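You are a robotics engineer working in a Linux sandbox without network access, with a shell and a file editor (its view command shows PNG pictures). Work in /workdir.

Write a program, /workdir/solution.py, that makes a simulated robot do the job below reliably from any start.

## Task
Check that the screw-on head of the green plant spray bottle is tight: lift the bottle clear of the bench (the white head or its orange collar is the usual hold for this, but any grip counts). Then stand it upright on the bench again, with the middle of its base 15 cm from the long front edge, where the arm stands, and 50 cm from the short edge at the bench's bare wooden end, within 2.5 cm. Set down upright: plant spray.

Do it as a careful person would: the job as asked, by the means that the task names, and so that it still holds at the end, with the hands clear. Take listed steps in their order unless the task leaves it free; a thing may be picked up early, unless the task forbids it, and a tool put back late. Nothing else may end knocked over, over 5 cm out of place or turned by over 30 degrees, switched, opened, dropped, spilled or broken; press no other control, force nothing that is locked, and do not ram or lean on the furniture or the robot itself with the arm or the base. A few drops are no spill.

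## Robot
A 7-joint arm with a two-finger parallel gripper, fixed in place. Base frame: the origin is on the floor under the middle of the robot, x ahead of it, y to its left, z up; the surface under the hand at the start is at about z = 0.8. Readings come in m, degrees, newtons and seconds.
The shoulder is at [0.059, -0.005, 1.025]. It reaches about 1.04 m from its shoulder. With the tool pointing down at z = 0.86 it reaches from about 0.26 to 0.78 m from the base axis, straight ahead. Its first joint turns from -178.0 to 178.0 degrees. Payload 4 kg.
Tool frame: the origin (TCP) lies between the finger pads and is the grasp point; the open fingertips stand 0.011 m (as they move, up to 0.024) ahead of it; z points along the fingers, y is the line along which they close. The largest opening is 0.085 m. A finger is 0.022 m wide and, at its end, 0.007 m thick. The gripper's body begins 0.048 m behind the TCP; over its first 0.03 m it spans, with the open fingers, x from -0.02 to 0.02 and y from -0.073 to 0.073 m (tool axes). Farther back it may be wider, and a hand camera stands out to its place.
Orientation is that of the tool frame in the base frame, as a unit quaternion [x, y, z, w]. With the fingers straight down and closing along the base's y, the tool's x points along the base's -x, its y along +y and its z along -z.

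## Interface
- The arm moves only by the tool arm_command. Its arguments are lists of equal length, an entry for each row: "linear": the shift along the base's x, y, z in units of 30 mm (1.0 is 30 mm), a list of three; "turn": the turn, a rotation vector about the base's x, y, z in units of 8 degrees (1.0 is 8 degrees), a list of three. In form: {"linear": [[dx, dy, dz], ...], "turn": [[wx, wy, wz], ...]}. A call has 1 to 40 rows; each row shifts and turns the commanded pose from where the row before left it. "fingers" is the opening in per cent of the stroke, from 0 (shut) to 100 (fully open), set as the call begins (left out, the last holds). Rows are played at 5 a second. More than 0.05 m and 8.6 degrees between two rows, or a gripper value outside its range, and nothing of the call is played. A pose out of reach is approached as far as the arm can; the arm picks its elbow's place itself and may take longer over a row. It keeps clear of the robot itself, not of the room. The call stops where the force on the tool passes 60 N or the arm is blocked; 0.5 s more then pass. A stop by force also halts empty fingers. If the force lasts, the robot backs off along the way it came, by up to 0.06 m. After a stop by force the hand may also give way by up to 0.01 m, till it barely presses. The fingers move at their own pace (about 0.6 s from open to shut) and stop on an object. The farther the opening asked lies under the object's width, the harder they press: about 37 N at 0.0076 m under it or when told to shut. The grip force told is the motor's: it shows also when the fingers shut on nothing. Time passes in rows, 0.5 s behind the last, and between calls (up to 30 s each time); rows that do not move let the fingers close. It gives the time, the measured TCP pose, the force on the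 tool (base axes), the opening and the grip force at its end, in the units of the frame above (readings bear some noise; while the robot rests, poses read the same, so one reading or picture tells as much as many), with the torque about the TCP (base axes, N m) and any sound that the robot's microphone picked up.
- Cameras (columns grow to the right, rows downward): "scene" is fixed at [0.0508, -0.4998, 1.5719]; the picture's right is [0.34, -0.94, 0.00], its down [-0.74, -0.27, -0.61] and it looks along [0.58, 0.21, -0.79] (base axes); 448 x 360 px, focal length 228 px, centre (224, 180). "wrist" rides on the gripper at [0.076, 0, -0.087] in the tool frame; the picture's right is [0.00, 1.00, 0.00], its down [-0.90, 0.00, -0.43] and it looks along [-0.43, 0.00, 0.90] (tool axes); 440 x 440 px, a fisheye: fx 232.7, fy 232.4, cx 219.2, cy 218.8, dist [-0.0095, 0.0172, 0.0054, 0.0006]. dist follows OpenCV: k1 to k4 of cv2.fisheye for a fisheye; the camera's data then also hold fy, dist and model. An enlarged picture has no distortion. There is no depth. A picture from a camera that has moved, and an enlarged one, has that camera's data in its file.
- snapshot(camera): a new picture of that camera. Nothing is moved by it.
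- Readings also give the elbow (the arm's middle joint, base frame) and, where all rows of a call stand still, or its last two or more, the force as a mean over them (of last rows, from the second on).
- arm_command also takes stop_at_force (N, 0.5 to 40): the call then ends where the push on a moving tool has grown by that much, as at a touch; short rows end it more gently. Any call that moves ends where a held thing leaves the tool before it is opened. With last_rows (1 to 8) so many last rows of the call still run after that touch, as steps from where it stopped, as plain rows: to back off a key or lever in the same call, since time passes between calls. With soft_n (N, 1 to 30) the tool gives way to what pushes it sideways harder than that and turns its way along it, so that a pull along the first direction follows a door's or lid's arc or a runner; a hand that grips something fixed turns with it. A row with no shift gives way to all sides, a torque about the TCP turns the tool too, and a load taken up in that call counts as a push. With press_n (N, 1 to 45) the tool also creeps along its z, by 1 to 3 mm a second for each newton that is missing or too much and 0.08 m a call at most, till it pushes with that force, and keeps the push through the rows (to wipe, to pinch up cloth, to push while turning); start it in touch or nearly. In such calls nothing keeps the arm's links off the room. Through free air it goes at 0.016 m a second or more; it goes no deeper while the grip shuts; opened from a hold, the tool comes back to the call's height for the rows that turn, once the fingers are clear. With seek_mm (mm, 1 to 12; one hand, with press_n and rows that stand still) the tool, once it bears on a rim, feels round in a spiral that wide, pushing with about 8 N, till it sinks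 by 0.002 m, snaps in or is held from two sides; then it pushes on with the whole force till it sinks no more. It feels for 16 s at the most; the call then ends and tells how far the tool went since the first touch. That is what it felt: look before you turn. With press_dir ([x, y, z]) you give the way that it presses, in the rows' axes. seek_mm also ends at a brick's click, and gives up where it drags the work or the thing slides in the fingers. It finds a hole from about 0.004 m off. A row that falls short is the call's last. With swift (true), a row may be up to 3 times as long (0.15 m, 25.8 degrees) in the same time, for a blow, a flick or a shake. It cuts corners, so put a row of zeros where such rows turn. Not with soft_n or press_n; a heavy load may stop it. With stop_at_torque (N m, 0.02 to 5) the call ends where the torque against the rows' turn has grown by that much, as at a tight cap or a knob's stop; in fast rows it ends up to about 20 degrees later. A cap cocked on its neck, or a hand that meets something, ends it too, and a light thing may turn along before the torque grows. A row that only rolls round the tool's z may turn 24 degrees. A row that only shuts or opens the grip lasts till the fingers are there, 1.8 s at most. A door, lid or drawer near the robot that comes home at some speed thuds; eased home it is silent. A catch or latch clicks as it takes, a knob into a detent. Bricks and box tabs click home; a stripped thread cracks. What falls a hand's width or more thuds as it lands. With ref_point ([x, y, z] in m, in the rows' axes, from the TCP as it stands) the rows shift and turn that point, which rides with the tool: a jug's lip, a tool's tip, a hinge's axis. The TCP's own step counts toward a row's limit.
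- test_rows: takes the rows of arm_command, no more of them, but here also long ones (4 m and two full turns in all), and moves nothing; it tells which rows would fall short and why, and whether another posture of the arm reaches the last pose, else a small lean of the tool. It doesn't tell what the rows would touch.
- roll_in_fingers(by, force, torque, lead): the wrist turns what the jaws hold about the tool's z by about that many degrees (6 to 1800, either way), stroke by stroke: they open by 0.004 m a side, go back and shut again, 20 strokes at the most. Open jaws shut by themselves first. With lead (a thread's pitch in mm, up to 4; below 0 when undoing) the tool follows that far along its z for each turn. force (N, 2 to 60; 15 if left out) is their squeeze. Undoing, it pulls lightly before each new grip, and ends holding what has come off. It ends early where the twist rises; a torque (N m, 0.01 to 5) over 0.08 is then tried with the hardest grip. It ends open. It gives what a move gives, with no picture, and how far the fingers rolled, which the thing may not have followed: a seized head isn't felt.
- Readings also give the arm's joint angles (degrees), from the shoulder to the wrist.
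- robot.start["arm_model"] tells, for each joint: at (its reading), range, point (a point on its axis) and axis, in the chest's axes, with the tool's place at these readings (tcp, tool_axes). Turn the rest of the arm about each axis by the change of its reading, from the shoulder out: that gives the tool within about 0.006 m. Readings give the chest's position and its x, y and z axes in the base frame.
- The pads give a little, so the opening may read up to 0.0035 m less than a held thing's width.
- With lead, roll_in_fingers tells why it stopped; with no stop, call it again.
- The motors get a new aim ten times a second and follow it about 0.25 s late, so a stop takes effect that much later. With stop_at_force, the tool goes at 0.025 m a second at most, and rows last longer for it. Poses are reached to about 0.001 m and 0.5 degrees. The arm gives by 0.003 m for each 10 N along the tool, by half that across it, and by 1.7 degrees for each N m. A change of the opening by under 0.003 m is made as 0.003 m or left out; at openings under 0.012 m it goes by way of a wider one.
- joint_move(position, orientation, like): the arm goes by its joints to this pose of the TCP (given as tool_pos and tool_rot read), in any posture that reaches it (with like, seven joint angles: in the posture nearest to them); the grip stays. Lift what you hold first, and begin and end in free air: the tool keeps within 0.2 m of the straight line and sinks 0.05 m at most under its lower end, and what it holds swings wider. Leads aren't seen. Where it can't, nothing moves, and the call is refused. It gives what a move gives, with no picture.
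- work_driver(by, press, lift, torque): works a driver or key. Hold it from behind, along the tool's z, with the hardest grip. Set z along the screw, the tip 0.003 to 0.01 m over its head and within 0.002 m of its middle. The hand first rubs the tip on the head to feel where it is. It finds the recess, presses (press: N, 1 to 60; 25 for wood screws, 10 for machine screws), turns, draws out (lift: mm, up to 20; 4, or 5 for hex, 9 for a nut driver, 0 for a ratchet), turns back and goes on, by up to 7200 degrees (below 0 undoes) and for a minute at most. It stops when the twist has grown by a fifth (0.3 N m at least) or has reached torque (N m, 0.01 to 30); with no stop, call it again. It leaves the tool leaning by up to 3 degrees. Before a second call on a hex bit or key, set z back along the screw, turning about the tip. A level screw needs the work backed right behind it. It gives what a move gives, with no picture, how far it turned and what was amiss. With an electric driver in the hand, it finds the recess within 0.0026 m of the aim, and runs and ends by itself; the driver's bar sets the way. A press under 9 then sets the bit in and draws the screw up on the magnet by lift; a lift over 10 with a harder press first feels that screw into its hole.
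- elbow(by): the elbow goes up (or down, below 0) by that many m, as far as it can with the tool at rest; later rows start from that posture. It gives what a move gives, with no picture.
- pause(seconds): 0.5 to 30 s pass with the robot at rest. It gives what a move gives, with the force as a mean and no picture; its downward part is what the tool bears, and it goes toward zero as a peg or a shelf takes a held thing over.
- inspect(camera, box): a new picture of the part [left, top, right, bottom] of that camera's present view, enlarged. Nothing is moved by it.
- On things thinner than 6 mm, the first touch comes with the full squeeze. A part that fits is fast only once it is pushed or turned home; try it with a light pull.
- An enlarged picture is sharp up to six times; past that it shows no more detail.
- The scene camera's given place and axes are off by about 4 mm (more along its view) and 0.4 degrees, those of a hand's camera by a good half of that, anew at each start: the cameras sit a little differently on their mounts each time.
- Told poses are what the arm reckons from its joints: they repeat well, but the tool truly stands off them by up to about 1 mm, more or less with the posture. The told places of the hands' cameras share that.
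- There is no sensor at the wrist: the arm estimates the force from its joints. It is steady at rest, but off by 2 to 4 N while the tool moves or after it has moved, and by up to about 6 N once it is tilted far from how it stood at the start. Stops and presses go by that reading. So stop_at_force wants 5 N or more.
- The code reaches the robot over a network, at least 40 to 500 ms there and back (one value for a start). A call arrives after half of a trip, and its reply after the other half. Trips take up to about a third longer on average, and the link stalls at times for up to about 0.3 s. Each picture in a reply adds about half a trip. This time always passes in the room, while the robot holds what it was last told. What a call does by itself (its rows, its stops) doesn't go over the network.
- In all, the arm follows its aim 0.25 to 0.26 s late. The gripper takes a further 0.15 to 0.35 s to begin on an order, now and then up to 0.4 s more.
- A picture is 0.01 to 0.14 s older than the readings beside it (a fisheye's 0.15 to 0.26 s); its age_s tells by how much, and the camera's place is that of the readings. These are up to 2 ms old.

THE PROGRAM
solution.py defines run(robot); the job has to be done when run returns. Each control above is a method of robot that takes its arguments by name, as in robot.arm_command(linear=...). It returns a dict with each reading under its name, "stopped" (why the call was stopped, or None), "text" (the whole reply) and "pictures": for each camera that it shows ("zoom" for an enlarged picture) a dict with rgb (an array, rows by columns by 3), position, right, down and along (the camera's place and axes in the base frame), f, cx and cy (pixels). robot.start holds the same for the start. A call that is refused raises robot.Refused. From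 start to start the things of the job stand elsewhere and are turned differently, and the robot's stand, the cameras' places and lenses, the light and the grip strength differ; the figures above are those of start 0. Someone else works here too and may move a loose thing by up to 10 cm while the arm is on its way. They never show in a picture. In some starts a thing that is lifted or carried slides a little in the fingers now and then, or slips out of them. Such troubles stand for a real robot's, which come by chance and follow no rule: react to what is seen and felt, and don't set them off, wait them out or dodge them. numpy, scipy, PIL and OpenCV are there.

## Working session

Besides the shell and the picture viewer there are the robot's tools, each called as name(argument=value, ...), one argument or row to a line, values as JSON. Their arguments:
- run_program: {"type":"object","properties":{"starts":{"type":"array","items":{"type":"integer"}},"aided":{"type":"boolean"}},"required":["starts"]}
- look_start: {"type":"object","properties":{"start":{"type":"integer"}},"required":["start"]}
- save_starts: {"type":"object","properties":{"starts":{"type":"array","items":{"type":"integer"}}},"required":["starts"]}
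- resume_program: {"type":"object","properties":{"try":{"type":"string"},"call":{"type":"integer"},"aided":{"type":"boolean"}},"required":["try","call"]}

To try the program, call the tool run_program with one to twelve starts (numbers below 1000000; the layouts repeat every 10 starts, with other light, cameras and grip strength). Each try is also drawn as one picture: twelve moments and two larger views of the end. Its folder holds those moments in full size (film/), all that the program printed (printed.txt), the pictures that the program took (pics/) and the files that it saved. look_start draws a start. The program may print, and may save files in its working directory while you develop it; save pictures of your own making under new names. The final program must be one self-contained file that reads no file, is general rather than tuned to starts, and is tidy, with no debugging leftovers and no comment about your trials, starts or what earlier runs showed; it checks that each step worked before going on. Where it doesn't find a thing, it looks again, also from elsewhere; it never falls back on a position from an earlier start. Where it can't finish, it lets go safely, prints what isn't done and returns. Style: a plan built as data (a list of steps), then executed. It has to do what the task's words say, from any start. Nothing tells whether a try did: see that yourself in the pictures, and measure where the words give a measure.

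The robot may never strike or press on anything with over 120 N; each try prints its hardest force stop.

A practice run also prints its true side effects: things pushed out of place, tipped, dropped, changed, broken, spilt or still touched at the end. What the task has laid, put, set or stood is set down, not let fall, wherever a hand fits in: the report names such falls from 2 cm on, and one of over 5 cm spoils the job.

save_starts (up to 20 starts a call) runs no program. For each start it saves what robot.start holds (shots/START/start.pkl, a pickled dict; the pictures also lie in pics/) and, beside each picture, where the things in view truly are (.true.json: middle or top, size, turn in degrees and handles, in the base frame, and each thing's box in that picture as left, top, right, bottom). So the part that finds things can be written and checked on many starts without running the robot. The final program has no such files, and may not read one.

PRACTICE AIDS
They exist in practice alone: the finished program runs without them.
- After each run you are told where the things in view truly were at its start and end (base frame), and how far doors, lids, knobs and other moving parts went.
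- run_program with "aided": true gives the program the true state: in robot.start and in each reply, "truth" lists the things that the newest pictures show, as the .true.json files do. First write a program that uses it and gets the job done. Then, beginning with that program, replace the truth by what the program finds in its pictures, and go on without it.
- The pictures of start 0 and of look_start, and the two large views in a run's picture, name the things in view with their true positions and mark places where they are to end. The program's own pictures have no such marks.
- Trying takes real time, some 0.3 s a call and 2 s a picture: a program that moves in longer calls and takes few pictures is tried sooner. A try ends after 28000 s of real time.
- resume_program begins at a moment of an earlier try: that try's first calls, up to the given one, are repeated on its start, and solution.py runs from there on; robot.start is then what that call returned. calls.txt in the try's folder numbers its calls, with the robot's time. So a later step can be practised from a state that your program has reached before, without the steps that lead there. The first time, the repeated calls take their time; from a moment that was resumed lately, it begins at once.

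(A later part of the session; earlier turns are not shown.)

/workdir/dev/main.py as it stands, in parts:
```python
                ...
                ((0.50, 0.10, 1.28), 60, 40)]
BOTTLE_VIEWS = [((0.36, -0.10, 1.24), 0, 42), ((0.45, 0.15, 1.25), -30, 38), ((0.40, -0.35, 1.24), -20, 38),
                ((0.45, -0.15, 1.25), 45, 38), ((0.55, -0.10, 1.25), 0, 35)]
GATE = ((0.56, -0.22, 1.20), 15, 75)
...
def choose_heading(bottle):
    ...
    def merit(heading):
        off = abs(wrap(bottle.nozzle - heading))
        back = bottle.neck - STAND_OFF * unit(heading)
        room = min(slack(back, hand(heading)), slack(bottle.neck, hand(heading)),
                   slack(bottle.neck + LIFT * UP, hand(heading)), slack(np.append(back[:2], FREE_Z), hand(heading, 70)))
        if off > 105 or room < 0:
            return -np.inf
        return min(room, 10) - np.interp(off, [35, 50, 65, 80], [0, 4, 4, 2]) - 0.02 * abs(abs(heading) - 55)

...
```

```bash
cd /workdir && cat runs/009_start20/out.txt | cut -c1-220; grep -H -E "TROUBLE|MOVED|REFUSED|PLACE" runs/009_*/out.txt
```

```text
== measure the place
joint 10.4 [0.5499, 0.2703, 1.2199] F [-3.2 -0.7  1.4] w 0.0851 q [12, 22, -4, 56, -26, 86, 58]  
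   look 0 ([0.586, -0.362, 0.912], -90.0, 0, [0.8, 1.025]) 
PLACE [0.5678 0.2994 0.8   ] [0.5678 0.2994 0.8   ]
== find the bottle
REFUSED joint_move it found no way there; nothing moved [ 0.36 -0.1   1.24]
joint 20.2 [0.56, -0.2199, 1.2002] F [-6.9 -2.3  2.1] w 0.0851 q [-52, 12, 3, 107, 94, -66, -64]  
REFUSED joint_move it found no way there; nothing moved [ 0.36 -0.1   1.24]
joint 29.6 [0.4506, 0.1502, 1.2505] F [-1.4 -3.3  1.1] w 0.0851 q [45, 3, -2, 78, 38, 89, -75]  
   look 1 ([0.586, -0.362, 0.912], -90.0, 0, [0.8, 1.025]) 
== come down in front of it
joint 38.5 [0.4697, -0.348, 1.1601] F [-4.3 -3.9  1.9] w 0.0851 q [-66, 8, 2, 115, 91, -52, -63]  
   look 2 ([0.586, -0.362, 0.912], -90.0, 0, [0.8, 1.025]) -0.0
      seen neck [ 0.585  -0.3684  0.951 ] noz 88 tilt 0.0 ERR [-1.   1.6  0.5] -2  0.0059
arm_c 41.2 [0.4668, -0.3477, 1.0605] F [-5.3 -3.3  0.1] w 0.0851 q [-68, 26, 4, 130, 66, -71, -22]  
   look 3 ([0.586, -0.362, 0.912], -90.0, 0, [0.8, 1.025]) -0.0
      seen neck [ 0.5851 -0.3687  0.951 ] noz 92 tilt 0.0 ERR [-0.9  1.3  0.5] 2  0.0043
arm_c 43.9 [0.4666, -0.3475, 0.9508] F [-5.5 -3.8  1.3] w 0.0851 q [-70, 55, 1, 131, 61, -94, 5]  
   look 4 ([0.586, -0.362, 0.912], -90.0, 0, [0.8, 1.025]) -0.0
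      seen neck [ 0.5882 -0.3688  0.951 ] noz 85 tilt 0.0 ERR [2.2 1.2 0.5] -5  0.0068
== take it under the collar
arm_c 47.0 [0.4668, -0.3474, 0.9513] F [-5.5 -3.7  1.4] w 0.0428 q [-70, 55, 1, 131, 61, -94, 5]  
arm_c 49.3 [0.5345, -0.3593, 0.9515] F [-6.  -4.   1.2] w 0.0428 q [-64, 55, -4, 124, 52, -87, 1]  
   look 5 ([0.586, -0.362, 0.912], -90.0, 0, [0.8, 1.025]) -0.0
      seen neck [ 0.5874 -0.3688  0.951 ] noz 87 tilt 0.0 ERR [1.4 1.2 0.5] -3  0.0021
arm_c 52.8 [0.5872, -0.3685, 0.9502] F [-5.6 -4.1  1.7] w 0.0423 q [-59, 56, -6, 117, 47, -82, -1]  
   look 6 ([0.586, -0.361, 0.912], -92.0, 0, [0.8, 1.025]) -0.0
      held ([-2.5, -0.2, -0.7], 'neck [ 0.5865 -0.3682  0.9477] noz 88 tilt 0.4 ERR [ 0.8  0.8 -2.8] -0')
arm_c 55.7 [0.5876, -0.3684, 0.9507] F [-5.9 -5.1  2.4] w 0.0276 q [-59, 56, -6, 117, 46, -82, -1]  
   look 7 ([0.586, -0.36, 0.913], -92.0, 0, [0.8, 1.025]) -0.0
      held ([-2.9, -1.2, -0.7], 'neck [ 0.5872 -0.3671  0.9478] noz 87 tilt 0.6 ERR [ 1.4  0.9 -3.7] -1')
== lift it clear of the bench
arm_c 59.3 [0.5876, -0.3687, 1.0203] F [-5.4 -3.  -3.8] w 0.0276 q [-59, 45, -6, 119, 46, -76, -8]  
   look 8 ([0.586, -0.36, 0.981], -91.0, 0, [0.868, 1.093]) -0.0
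      held ([-4.4, -1.4, -1.2], 'neck [ 0.5866 -0.3671  1.0159] noz 88 tilt 0.7 ERR [ 0.8  0.9 -3.6] -1')
== carry it to its place
arm_c 62.1 [0.5873, -0.3689, 0.981] F [-5.7 -4.1 -2.7] w 0.0276 q [-59, 51, -6, 118, 46, -79, -4]  
   look 9 ([0.586, -0.36, 0.942], -91.0, 0, [0.829, 1.054]) -0.0
      held ([-4.3, -1.3, -0.9], 'neck [ 0.5866 -0.3674  0.9767] noz 88 tilt 0.7 ERR [ 0.8  0.6 -3.8] -1')
arm_c 65.8 [0.5843, -0.2347, 0.9811] F [-6.  -3.4 -3.4] w 0.0276 q [-59, 52, -6, 115, 75, -82, -12]  
   look 10 ([0.583, -0.226, 0.942], -63.0, 0, [0.829, 1.054]) -0.0
      held ([-3.8, -1.5, 3.3], 'neck [ 0.587  -0.2322  0.9773] noz 115 tilt 1.0 ERR [ 0.3  0.9 -3.2] -2')
arm_c 69.7 [0.5794, -0.1012, 0.9807] F [-6.8 -2.9 -3. ] w 0.0276 q [-52, 54, -7, 107, 95, -86, -20]  
   look 11 ([0.574, -0.094, 0.941], -35.0, 0, [0.829, 1.054]) -0.0
      held ([-4.0, -1.3, 3.3], 'neck [ 0.5807 -0.0979  0.9767] noz 144 tilt 1.0 ERR [ 0.2  0.7 -2.8] -1')
arm_c 73.4 [0.5758, 0.0325, 0.981] F [-6.6 -2.9 -3.7] w 0.0276 q [-42, 54, -12, 109, 97, -82, -18]  
   look 12 ([0.569, 0.038, 0.942], -21.0, 0, [0.829, 1.054]) -0.0
      held ([-4.1, -1.2, 2.8], 'neck [0.5762 0.0356 0.9769] noz 158 tilt 0.9 ERR [-0.3  0.4 -3.6] -1')
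arm_c 77.3 [0.5713, 0.1653, 0.9811] F [-7.6 -1.2 -4.2] w 0.0276 q [-29, 53, -18, 120, 80, -74, -6]  
   look 13 ([0.565, 0.171, 0.942], -21.0, 0, [0.829, 1.054]) -0.0
      held ([-4.1, -1.4, 3.1], 'neck [0.5716 0.1687 0.977 ] noz 159 tilt 1.0 ERR [-0.9  0.5 -3.5] -0')
arm_c 81.1 [0.5681, 0.2997, 0.9808] F [-7.3 -2.3 -5.3] w 0.0276 q [-13, 54, -25, 123, 58, -71, 7]  
   look 14 ([0.562, 0.305, 0.941], -21.0, 0, [0.829, 1.054]) -0.0
      held ([-4.0, -1.3, 3.1], 'neck [0.5685 0.3031 0.9768] noz 158 tilt 1.0 ERR [-0.9  0.9 -2.7] -1')
== set it down
arm_c 83.0 [0.5669, 0.2954, 0.9809] F [-5.1 -0.6 -3.7] w 0.0276 q [-14, 54, -25, 124, 58, -71, 7]  
   look 15 ([0.561, 0.301, 0.941], -21.0, 0, [0.829, 1.054]) -0.0
      held ([-4.2, -1.5, 3.4], 'neck [0.5674 0.2991 0.9767] noz 158 tilt 0.9 ERR [-1.1  1.  -2.8] -1')
arm_c 85.6 [0.5674, 0.2954, 0.9649] F [-6.3 -0.7 -3.3] w 0.0276 q [-13, 57, -24, 123, 58, -72, 9]  
arm_c 89.0 [0.5674, 0.2961, 0.952] F [-6.6 -1.1 -1.7] w 0.0276 q [-13, 59, -24, 123, 59, -72, 10] stopped in row 12: the force on the tool changed by as much as was asked; the commanded po 
== let go
arm_c 91.2 [0.5674, 0.2961, 0.9519] F [-7.3 -0.2  0.5] w 0.0432 q [-13, 59, -24, 123, 59, -72, 10]  
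arm_c 94.7 [0.5066, 0.1921, 0.9523] F [-7.  -0.2  0.2] w 0.0432 q [-28, 58, -18, 132, 76, -78, 12]  
== check how it stands
   look 16 ([0.562, 0.302, 0.912], -23.0, 0, [0.8, 1.025]) -0.0
      seen neck [0.5688 0.3013 0.951 ] noz 154 tilt 0.0 ERR [-0.5  2.5  0.5] -3  0.0042
   look 17 ([0.562, 0.302, 0.912], -23.0, 0, [0.8, 1.025]) -0.0
runs/009_start20/out.txt:PLACE [0.5678 0.2994 0.8   ] [0.5678 0.2994 0.8   ]
runs/009_start20/out.txt:REFUSED joint_move it found no way there; nothing moved [ 0.36 -0.1   1.24]
runs/009_start20/out.txt:REFUSED joint_move it found no way there; nothing moved [ 0.36 -0.1   1.24]
runs/009_start21/out.txt:PLACE [0.62   0.2463 0.8   ] [0.62   0.2463 0.8   ]
runs/009_start21/out.txt:REFUSED joint_move it found no way there; nothing moved [ 0.36 -0.1   1.24]
runs/009_start21/out.txt:REFUSED joint_move it found no way there; nothing moved [ 0.36 -0.1   1.24]
runs/009_start22/out.txt:PLACE [0.5755 0.2496 0.8   ] [0.5755 0.2496 0.8   ]
runs/009_start22/out.txt:REFUSED joint_move it found no way there; nothing moved [ 0.36 -0.1   1.24]
runs/009_start22/out.txt:REFUSED joint_move it found no way there; nothing moved [ 0.36 -0.1   1.24]
runs/009_start23/out.txt:PLACE [0.5685 0.2519 0.8   ] [0.5685 0.2519 0.8   ]
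runs/009_start23/out.txt:REFUSED joint_move it found no way there; nothing moved [ 0.36 -0.1   1.24]
runs/009_start23/out.txt:REFUSED joint_move it found no way there; nothing moved [ 0.36 -0.1   1.24]
```

View /workdir/runs/009_start20/film.png

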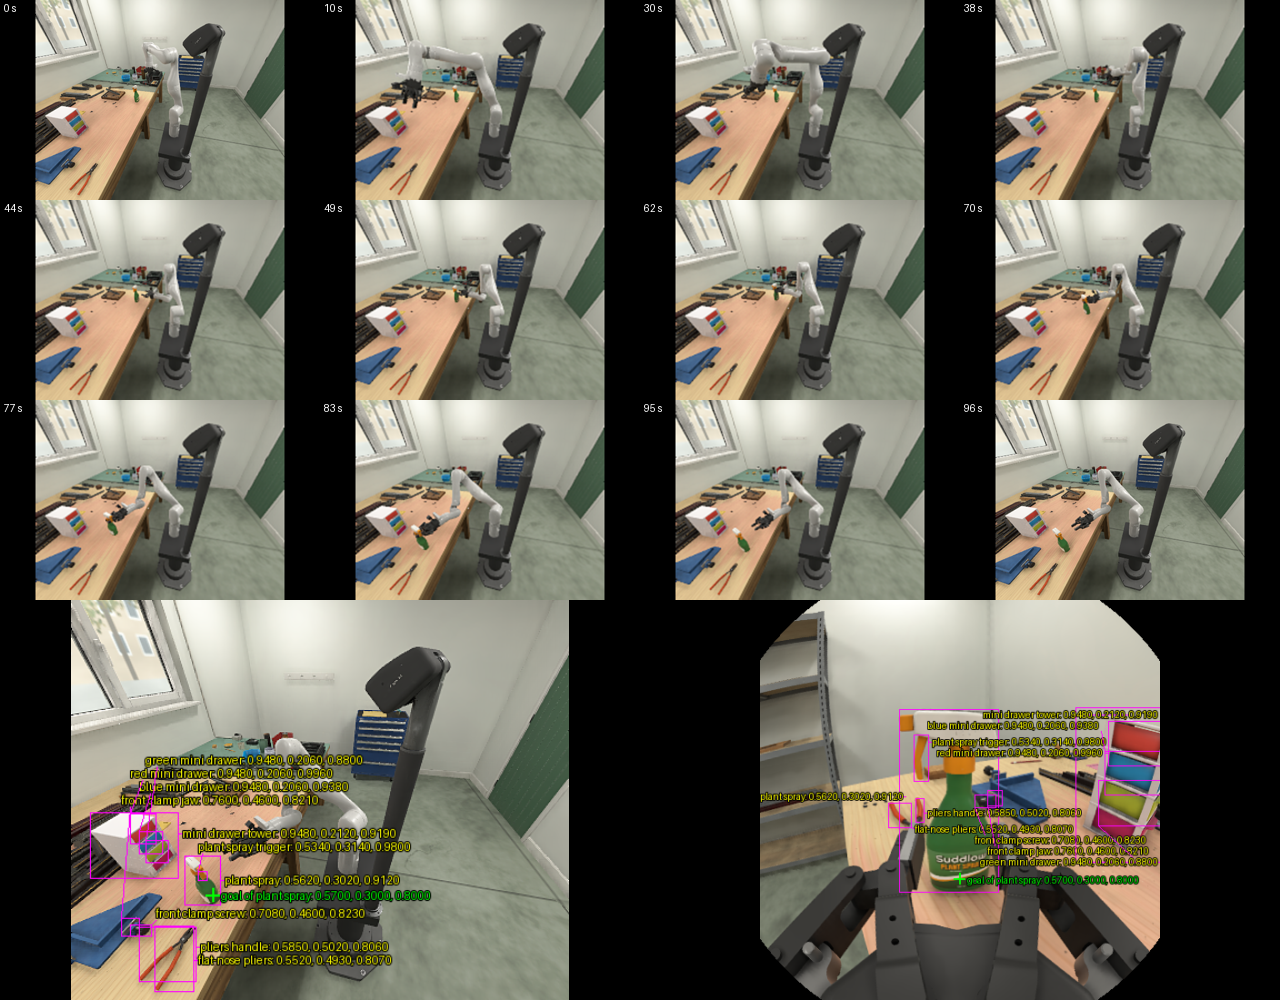

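```bash
cd /workdir && cat dev/sheet.py dev/sheet2.py; for s in 21 22 23; do echo "--- $s"; grep -E "seen|held|==|joint" runs/009_start$s/out.txt | cut -c1-170; done
```

```text
import sys,pickle,cv2,numpy as np
L=pickle.load(open(sys.argv[1]+'/log.pkl','rb'))
ims=[]
for e in L:
    im=cv2.resize(e['pic']['rgb'][:,:,::-1].copy(),(380,380)); cv2.putText(im,e['tag'],(5,20),0,0.6,(0,0,255),2); ims.append(im)
while len(ims)%5: ims.append(ims[0]*0)
cv2.imwrite('/workdir/mine/sheet.png',np.vstack([np.hstack(ims[i:i+5]) for i in range(0,len(ims),5)]))
import sys,pickle,cv2,numpy as np
# usage: sheet2.py size idx,idx run run ...
sz=int(sys.argv[1]); idx=[int(i) for i in sys.argv[2].split(',')]
rows=[]
for r in sys.argv[3:]:
    L=pickle.load(open('/workdir/runs/'+r+'/log.pkl','rb'))
    ims=[]
    for i in idx:
        e=L[i]; im=cv2.resize(e['pic']['rgb'][:,:,::-1].copy(),(sz,sz)); cv2.putText(im,r[4:]+' '+e['tag'],(5,20),0,0.6,(0,0,255),2); ims.append(im)
    rows.append(np.hstack(ims))
cv2.imwrite('/workdir/mine/sheet.png',np.vstack(rows))
--- 21
== measure the place
joint 6.7 [0.55, 0.2697, 1.2199] F [-0.6  0.2  0.7] w 0.0852 q [12, 22, -2, 56, -27, 86, 59]  
== find the bottle
REFUSED joint_move it found no way there; nothing moved [ 0.36 -0.1   1.24]
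joint 17.8 [0.5603, -0.22, 1.1997] F [1.3 0.8 1.4] w 0.0852 q [-53, 13, 2, 107, 93, -66, -64]  
REFUSED joint_move it found no way there; nothing moved [ 0.36 -0.1   1.24]
joint 26.7 [0.4503, 0.1507, 1.2499] F [ 1.  -1.1 -2.8] w 0.0852 q [45, 3, -2, 78, 37, 90, -75]  
== come down in front of it
joint 36.8 [0.4316, -0.2759, 1.1597] F [0.3 0.  2.1] w 0.0852 q [-73, 10, 3, 113, 104, -76, -59]  
      seen neck [ 0.5502 -0.2607  0.951 ] noz 91 tilt 0.0 ERR [1.2 1.3 0.5] 1  0.0058
      seen neck [ 0.5492 -0.2613  0.951 ] noz 89 tilt 0.0 ERR [0.2 0.7 0.5] -1  0.0019
      seen neck [ 0.5545 -0.2593  0.951 ] noz 89 tilt 0.0 ERR [5.5 2.7 0.5] -1  0.0056
== take it under the collar
      seen neck [ 0.5553 -0.2589  0.951 ] noz 92 tilt 0.0 ERR [6.3 3.1 0.5] 2  0.0024
      held ([-4.1, -1.5, -0.2], 'neck [ 0.5543 -0.2582  0.9467] noz 90 tilt 0.2 ERR [ 5.5  2.8 -3.8] 1')
      held ([-4.7, -2.9, -0.3], 'neck [ 0.5538 -0.2564  0.9466] noz 91 tilt 0.1 ERR [ 5.9  3.6 -4.9] 2')
== lift it clear of the bench
      held ([-4.5, -2.7, -0.6], 'neck [ 0.5535 -0.2565  1.0164] noz 91 tilt 0.8 ERR [ 5.5  3.5 -4.1] 1')
== carry it to its place
      held ([-3.9, -2.7, -1.0], 'neck [ 0.5538 -0.2567  0.9769] noz 90 tilt 0.8 ERR [ 4.8  3.3 -3.6] -0')
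      held ([-4.6, -2.4, -0.8], 'neck [ 0.5692 -0.1307  0.9759] noz 103 tilt 0.7 ERR [ 4.5  4.2 -4.6] 1')
      held ([-4.3, -2.6, -1.0], 'neck [ 0.5847 -0.0046  0.9772] noz 115 tilt 0.6 ERR [ 3.3  5.6 -4.3] 0')
      held ([-4.7, -2.5, -1.2], 'neck [0.6011 0.1209 0.9762] noz 128 tilt 0.5 ERR [ 2.3  5.3 -4.3] 1')
      held ([-4.4, -2.6, -1.4], 'neck [0.6169 0.2465 0.9764] noz 140 tilt 0.5 ERR [ 0.7  5.7 -4.1] 0')
== set it down
      held ([-4.6, -2.5, -1.0], 'neck [0.6198 0.247  0.9755] noz 140 tilt 0.6 ERR [ 0.7  6.1 -5. ] 0')
== let go
== check how it stands
      seen neck [0.6237 0.2494 0.951 ] noz 142 tilt 0.0 ERR [2.2 7.1 0.5] -2  0.0057
--- 22
== measure the place
joint 10.5 [0.55, 0.2706, 1.2193] F [-0.3 -1.   0. ] w 0.0852 q [12, 21, -3, 57, -26, 85, 58]  
== find the bottle
REFUSED joint_move it found no way there; nothing moved [ 0.36 -0.1   1.24]
joint 20.3 [0.5596, -0.2199, 1.1997] F [-0.6  0.9  1. ] w 0.0852 q [-53, 12, 2, 107, 94, -66, -64]  
REFUSED joint_move it found no way there; nothing moved [ 0.36 -0.1   1.24]
joint 29.6 [0.4498, 0.1502, 1.2506] F [2.3 0.5 1.3] w 0.0852 q [45, 3, -3, 78, 37, 90, -75]  
== come down in front of it
joint 41.9 [0.3961, -0.1889, 1.1603] F [-0.2 -0.4 -1. ] w 0.0852 q [-68, 22, 3, 95, 122, -106, -52]  
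      seen neck [ 0.4733 -0.092   0.951 ] noz 88 tilt 0.0 ERR [5.3 3.  0.5] -2  0.0052
      seen neck [ 0.4733 -0.0924  0.951 ] noz 89 tilt 0.0 ERR [5.3 2.6 0.5] -1  0.001
      seen neck [ 0.475  -0.0902  0.951 ] noz 91 tilt 0.0 ERR [7.  4.8 0.5] 1  0.0028
== take it under the collar
      seen neck [ 0.4747 -0.0898  0.951 ] noz 91 tilt 0.0 ERR [6.7 5.2 0.5] 1  0.0004
      held ([-0.1, -0.8, -0.2], 'neck [ 0.4742 -0.0898  0.9511] noz 87 tilt 1.5 ERR [5.6 4.2 0.6] 0')
      held ([1.0, 3.0, 1.2], 'neck [ 0.4777 -0.0909  0.9523] noz 82 tilt 1.6 ERR [6.8 2.  0.8] -0')
== lift it clear of the bench
      held ([1.2, 3.1, 1.2], 'neck [ 0.4783 -0.0915  1.0222] noz 82 tilt 1.7 ERR [6.4 2.4 1.7] 0')
== carry it to its place
      held ([0.9, 2.7, 1.8], 'neck [ 0.4786 -0.0909  0.9813] noz 82 tilt 1.5 ERR [6.7 3.  0.8] 0')
      held ([0.8, 3.1, 1.7], 'neck [0.5112 0.0225 0.9824] noz 85 tilt 1.3 ERR [6.9 2.5 0.9] 0')
      held ([0.2, 2.6, 2.2], 'neck [0.5462 0.1364 0.9813] noz 89 tilt 0.9 ERR [ 7.4  4.4 -0.2] 1')
      held ([0.7, 2.5, 1.4], 'neck [0.5781 0.2502 0.9817] noz 92 tilt 1.1 ERR [5.9 3.2 0.2] 1')
== set it down
      held ([-0.2, 2.9, 1.8], 'neck [0.5767 0.2495 0.9813] noz 92 tilt 1.1 ERR [ 6.5  4.5 -0.2] 1')
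== let go
== check how it stands
      seen neck [0.5737 0.252  0.951 ] noz 92 tilt 0.0 ERR [5.6 6.  0.5] 1  0.0032
--- 23
== measure the place
joint 12.0 [0.55, 0.2697, 1.2206] F [ 2.3 -0.7 -0.7] w 0.0853 q [13, 22, -2, 56, -27, 86, 58]  
== find the bottle
REFUSED joint_move it found no way there; nothing moved [ 0.36 -0.1   1.24]
joint 23.6 [0.5603, -0.2203, 1.2] F [ 0.7 -1.2  2.1] w 0.0853 q [-53, 13, 3, 107, 93, -66, -64]  
REFUSED joint_move it found no way there; nothing moved [ 0.36 -0.1   1.24]
joint 32.9 [0.4498, 0.1501, 1.2503] F [ 0.2 -0.1  2.9] w 0.0853 q [44, 3, -4, 78, 37, 89, -75]  
== come down in front of it
joint 43.2 [0.5046, -0.2616, 1.1604] F [0.7 0.2 3.4] w 0.0853 q [-63, 15, 2, 107, 102, -72, -62]  
      seen neck [ 0.616  -0.2317  0.951 ] noz 89 tilt 0.0 ERR [-1.   1.3  0.5] -1  0.006
      seen neck [ 0.6154 -0.2322  0.951 ] noz 90 tilt 0.0 ERR [-1.6  0.8  0.5] -0  0.0007
      seen neck [ 0.6176 -0.2306  0.951 ] noz 88 tilt 0.0 ERR [0.6 2.4 0.5] -2  0.0026
== take it under the collar
      seen neck [ 0.6197 -0.23    0.951 ] noz 91 tilt 0.0 ERR [2.7 3.  0.5] 1  0.0027
      held ([-3.9, -0.9, 0.1], 'neck [ 0.6196 -0.2296  0.9477] noz 91 tilt 0.3 ERR [ 2.7  2.4 -2.8] 2')
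      held ([-4.3, -1.8, 0.0], 'neck [ 0.6192 -0.2293  0.9476] noz 90 tilt 0.3 ERR [ 2.3  2.7 -3.9] 1')
== lift it clear of the bench
      held ([-4.6, -2.0, -0.6], 'neck [ 0.6188 -0.2293  1.0163] noz 90 tilt 0.2 ERR [ 1.8  1.7 -3.2] -0')
== carry it to its place
      held ([-4.3, -1.9, -0.5], 'neck [ 0.6191 -0.2288  0.977 ] noz 90 tilt 0.4 ERR [ 2.1  2.2 -3.5] 0')
      held ([-5.2, -1.7, -0.2], 'neck [ 0.6061 -0.1084  0.9763] noz 101 tilt 0.4 ERR [ 1.6  2.4 -3.2] 0')
      held ([-4.8, -2.4, 0.0], 'neck [0.5929 0.0111 0.9762] noz 113 tilt 0.7 ERR [ 0.7  3.4 -3.3] 0')
      held ([-4.9, -2.4, 1.4], 'neck [0.5805 0.1343 0.9759] noz 130 tilt 0.8 ERR [ 0.5  3.5 -3.6] 1')
      held ([-5.0, -2.0, 0.5], 'neck [0.5669 0.2531 0.9755] noz 141 tilt 0.8 ERR [-0.3  3.2 -4. ] -0')
== set it down
      held ([-5.3, -2.3, 0.8], 'neck [0.5686 0.2525 0.9754] noz 141 tilt 0.8 ERR [-0.6  3.5 -4.1] 0')
== let go
== check how it stands
      seen neck [0.5689 0.2539 0.951 ] noz 139 tilt 0.0 ERR [0.6 5.8 0.5] -3  0.0039
```

```bash
cd /workdir && python3 dev/sheet2.py 330 0,1,2,4,6 009_start20 009_start21 009_start22 009_start23
```

```text
(no output)
```

View /workdir/mine/sheet.png

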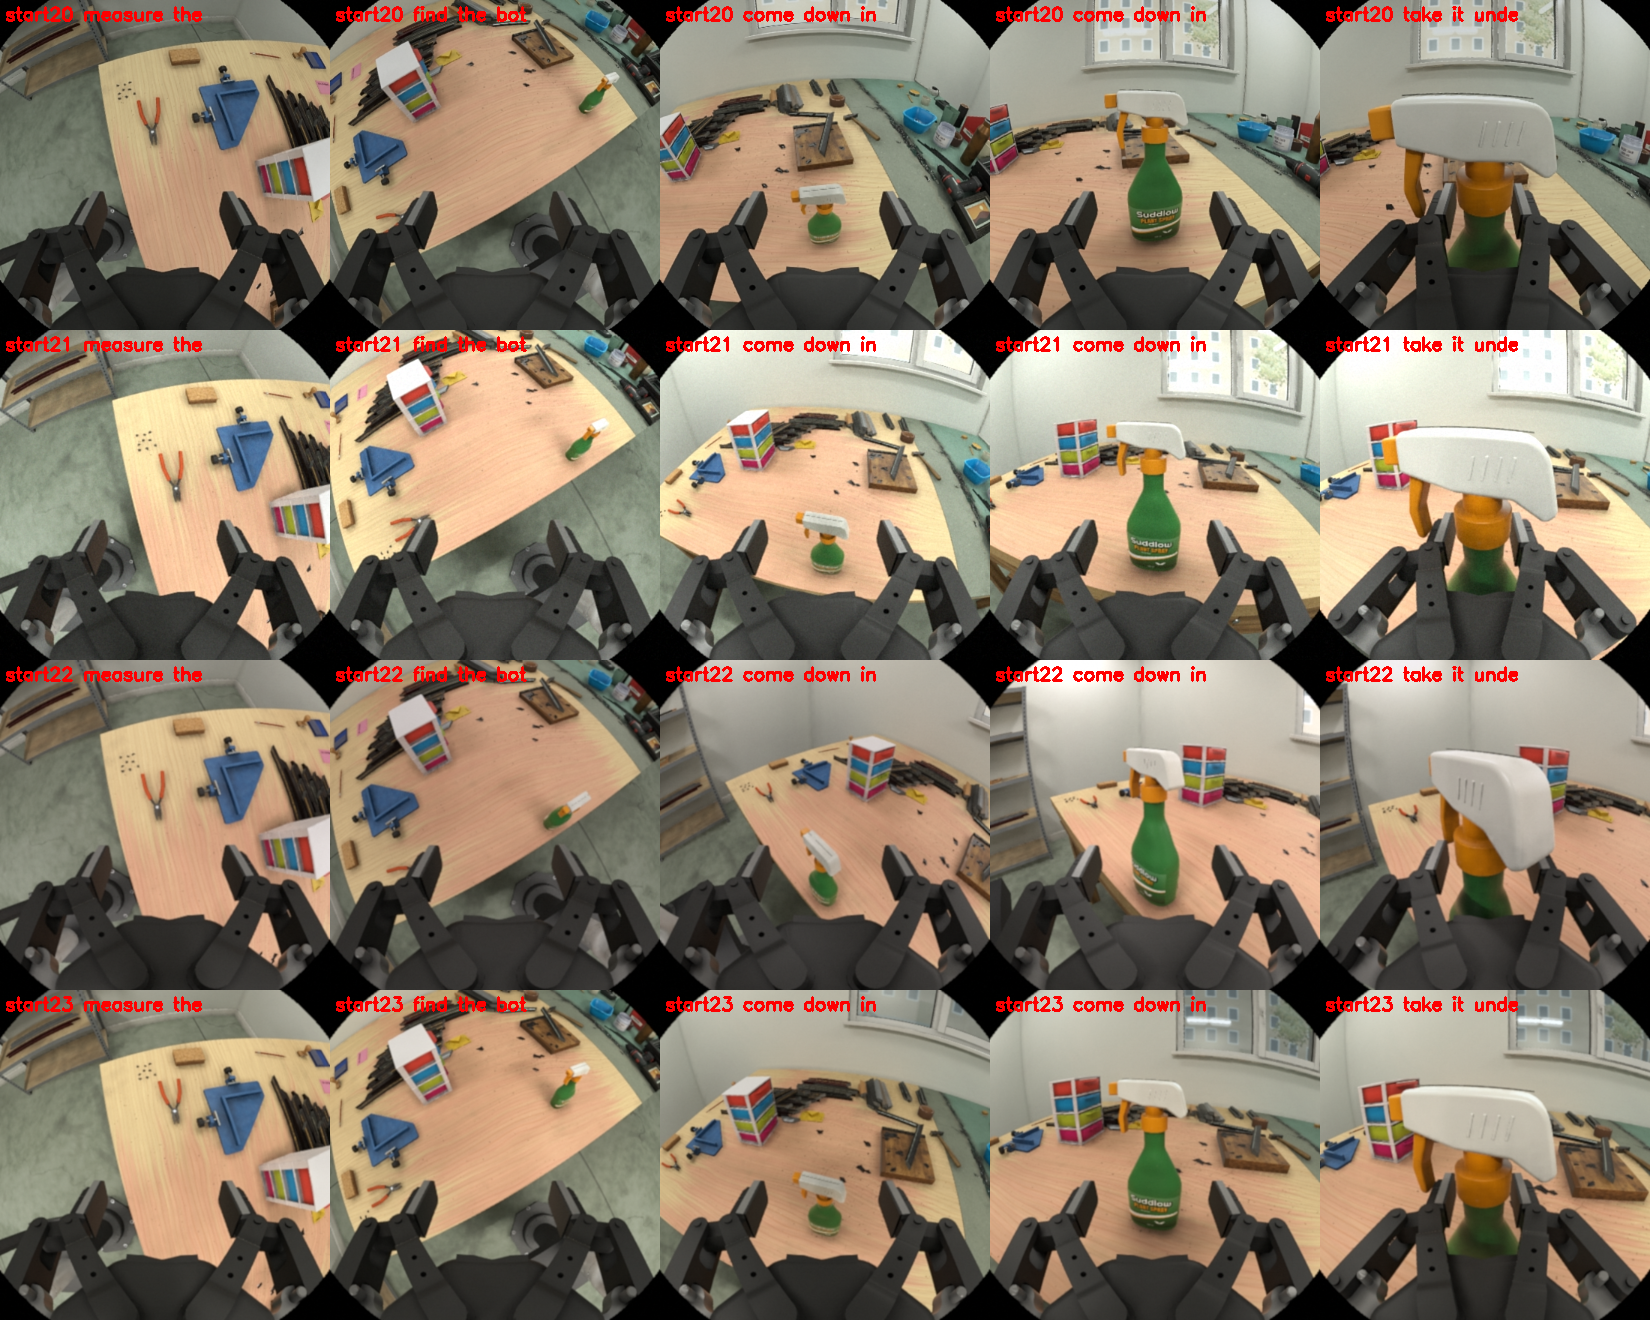

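```bash
cd /workdir && python3 - <<'E'
s=open('dev/main.py').read()
s=s.replace('''BOTTLE_VIEWS = [((0.36, -0.10, 1.24), 0, 42), ((0.45, 0.15, 1.25), -30, 38), ((0.40, -0.35, 1.24), -20, 38),
                ((0.45, -0.15, 1.25), 45, 38), ((0.55, -0.10, 1.25), 0, 35)]''','''BOTTLE_VIEWS = [((0.45, 0.15, 1.25), -45, 42), ((0.47, -0.25, 1.25), 50, 42), ((0.42, -0.35, 1.24), -10, 38),
                ((0.55, -0.10, 1.25), 0, 35)]''')
s=s.replace("np.interp(off, [35, 50, 65, 80], [0, 4, 4, 2]) - 0.02 * abs(abs(heading) - 55)","np.interp(off, [35, 50, 65, 80, 90, 105], [0, 4, 4, 2, 2, 4]) - 0.02 * abs(abs(heading) - 55)")
open('dev/main.py','w').write(s)
E
cat dev/main.py dev/wrap.py > solution.py
cat > dev/rep.sh <<'E'
#!/bin/bash
# usage: rep.sh NNN
cd /workdir
python3 dev/rep.py "$@"
E
cat > dev/rep.py <<'E'
import sys,glob,re,ast,numpy as np
for d in sorted(glob.glob(f'/workdir/runs/{sys.argv[1]}_start*'),key=lambda p:int(p.split('start')[1])):
    try: T=open(d+'/out.txt').read().splitlines()
    except FileNotFoundError: continue
    H=[ast.literal_eval(l.split('held ')[1]) for l in T if 'held (' in l]
    P=np.array([h[0] for h in H]) if H else np.zeros((1,3))
    tl=[float(re.search(r'tilt ([\d.]+)',h[1]).group(1)) for h in H] or [0]
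    W=[float(re.search(r' w ([\d.]+)',l).group(1)) for l in T if ' w ' in l and l.startswith('arm_c')]
    W=[w for w in W if w<0.04] or [0]
    looks=[l for l in T if 'look ' in l and '([' in l]
    print(d.split('/')[-1],'held first',P[min(1,len(P)-1)],'range',(P[1:]-P[1]).min(0).round(0) if len(P)>1 else '',(P[1:]-P[1]).max(0).round(0) if len(P)>1 else '','tilt',max(tl),'w',min(W),max(W),[l for l in T if 'PLACE' in l][-1:][0][6:20] if any('PLACE' in l for l in T) else '')
    for l in T:
        if re.search('TROUBLE|MOVED|REFUSED|held None|out of reach',l): print('     ',l[:200])
E
```

```text
(no output)
```

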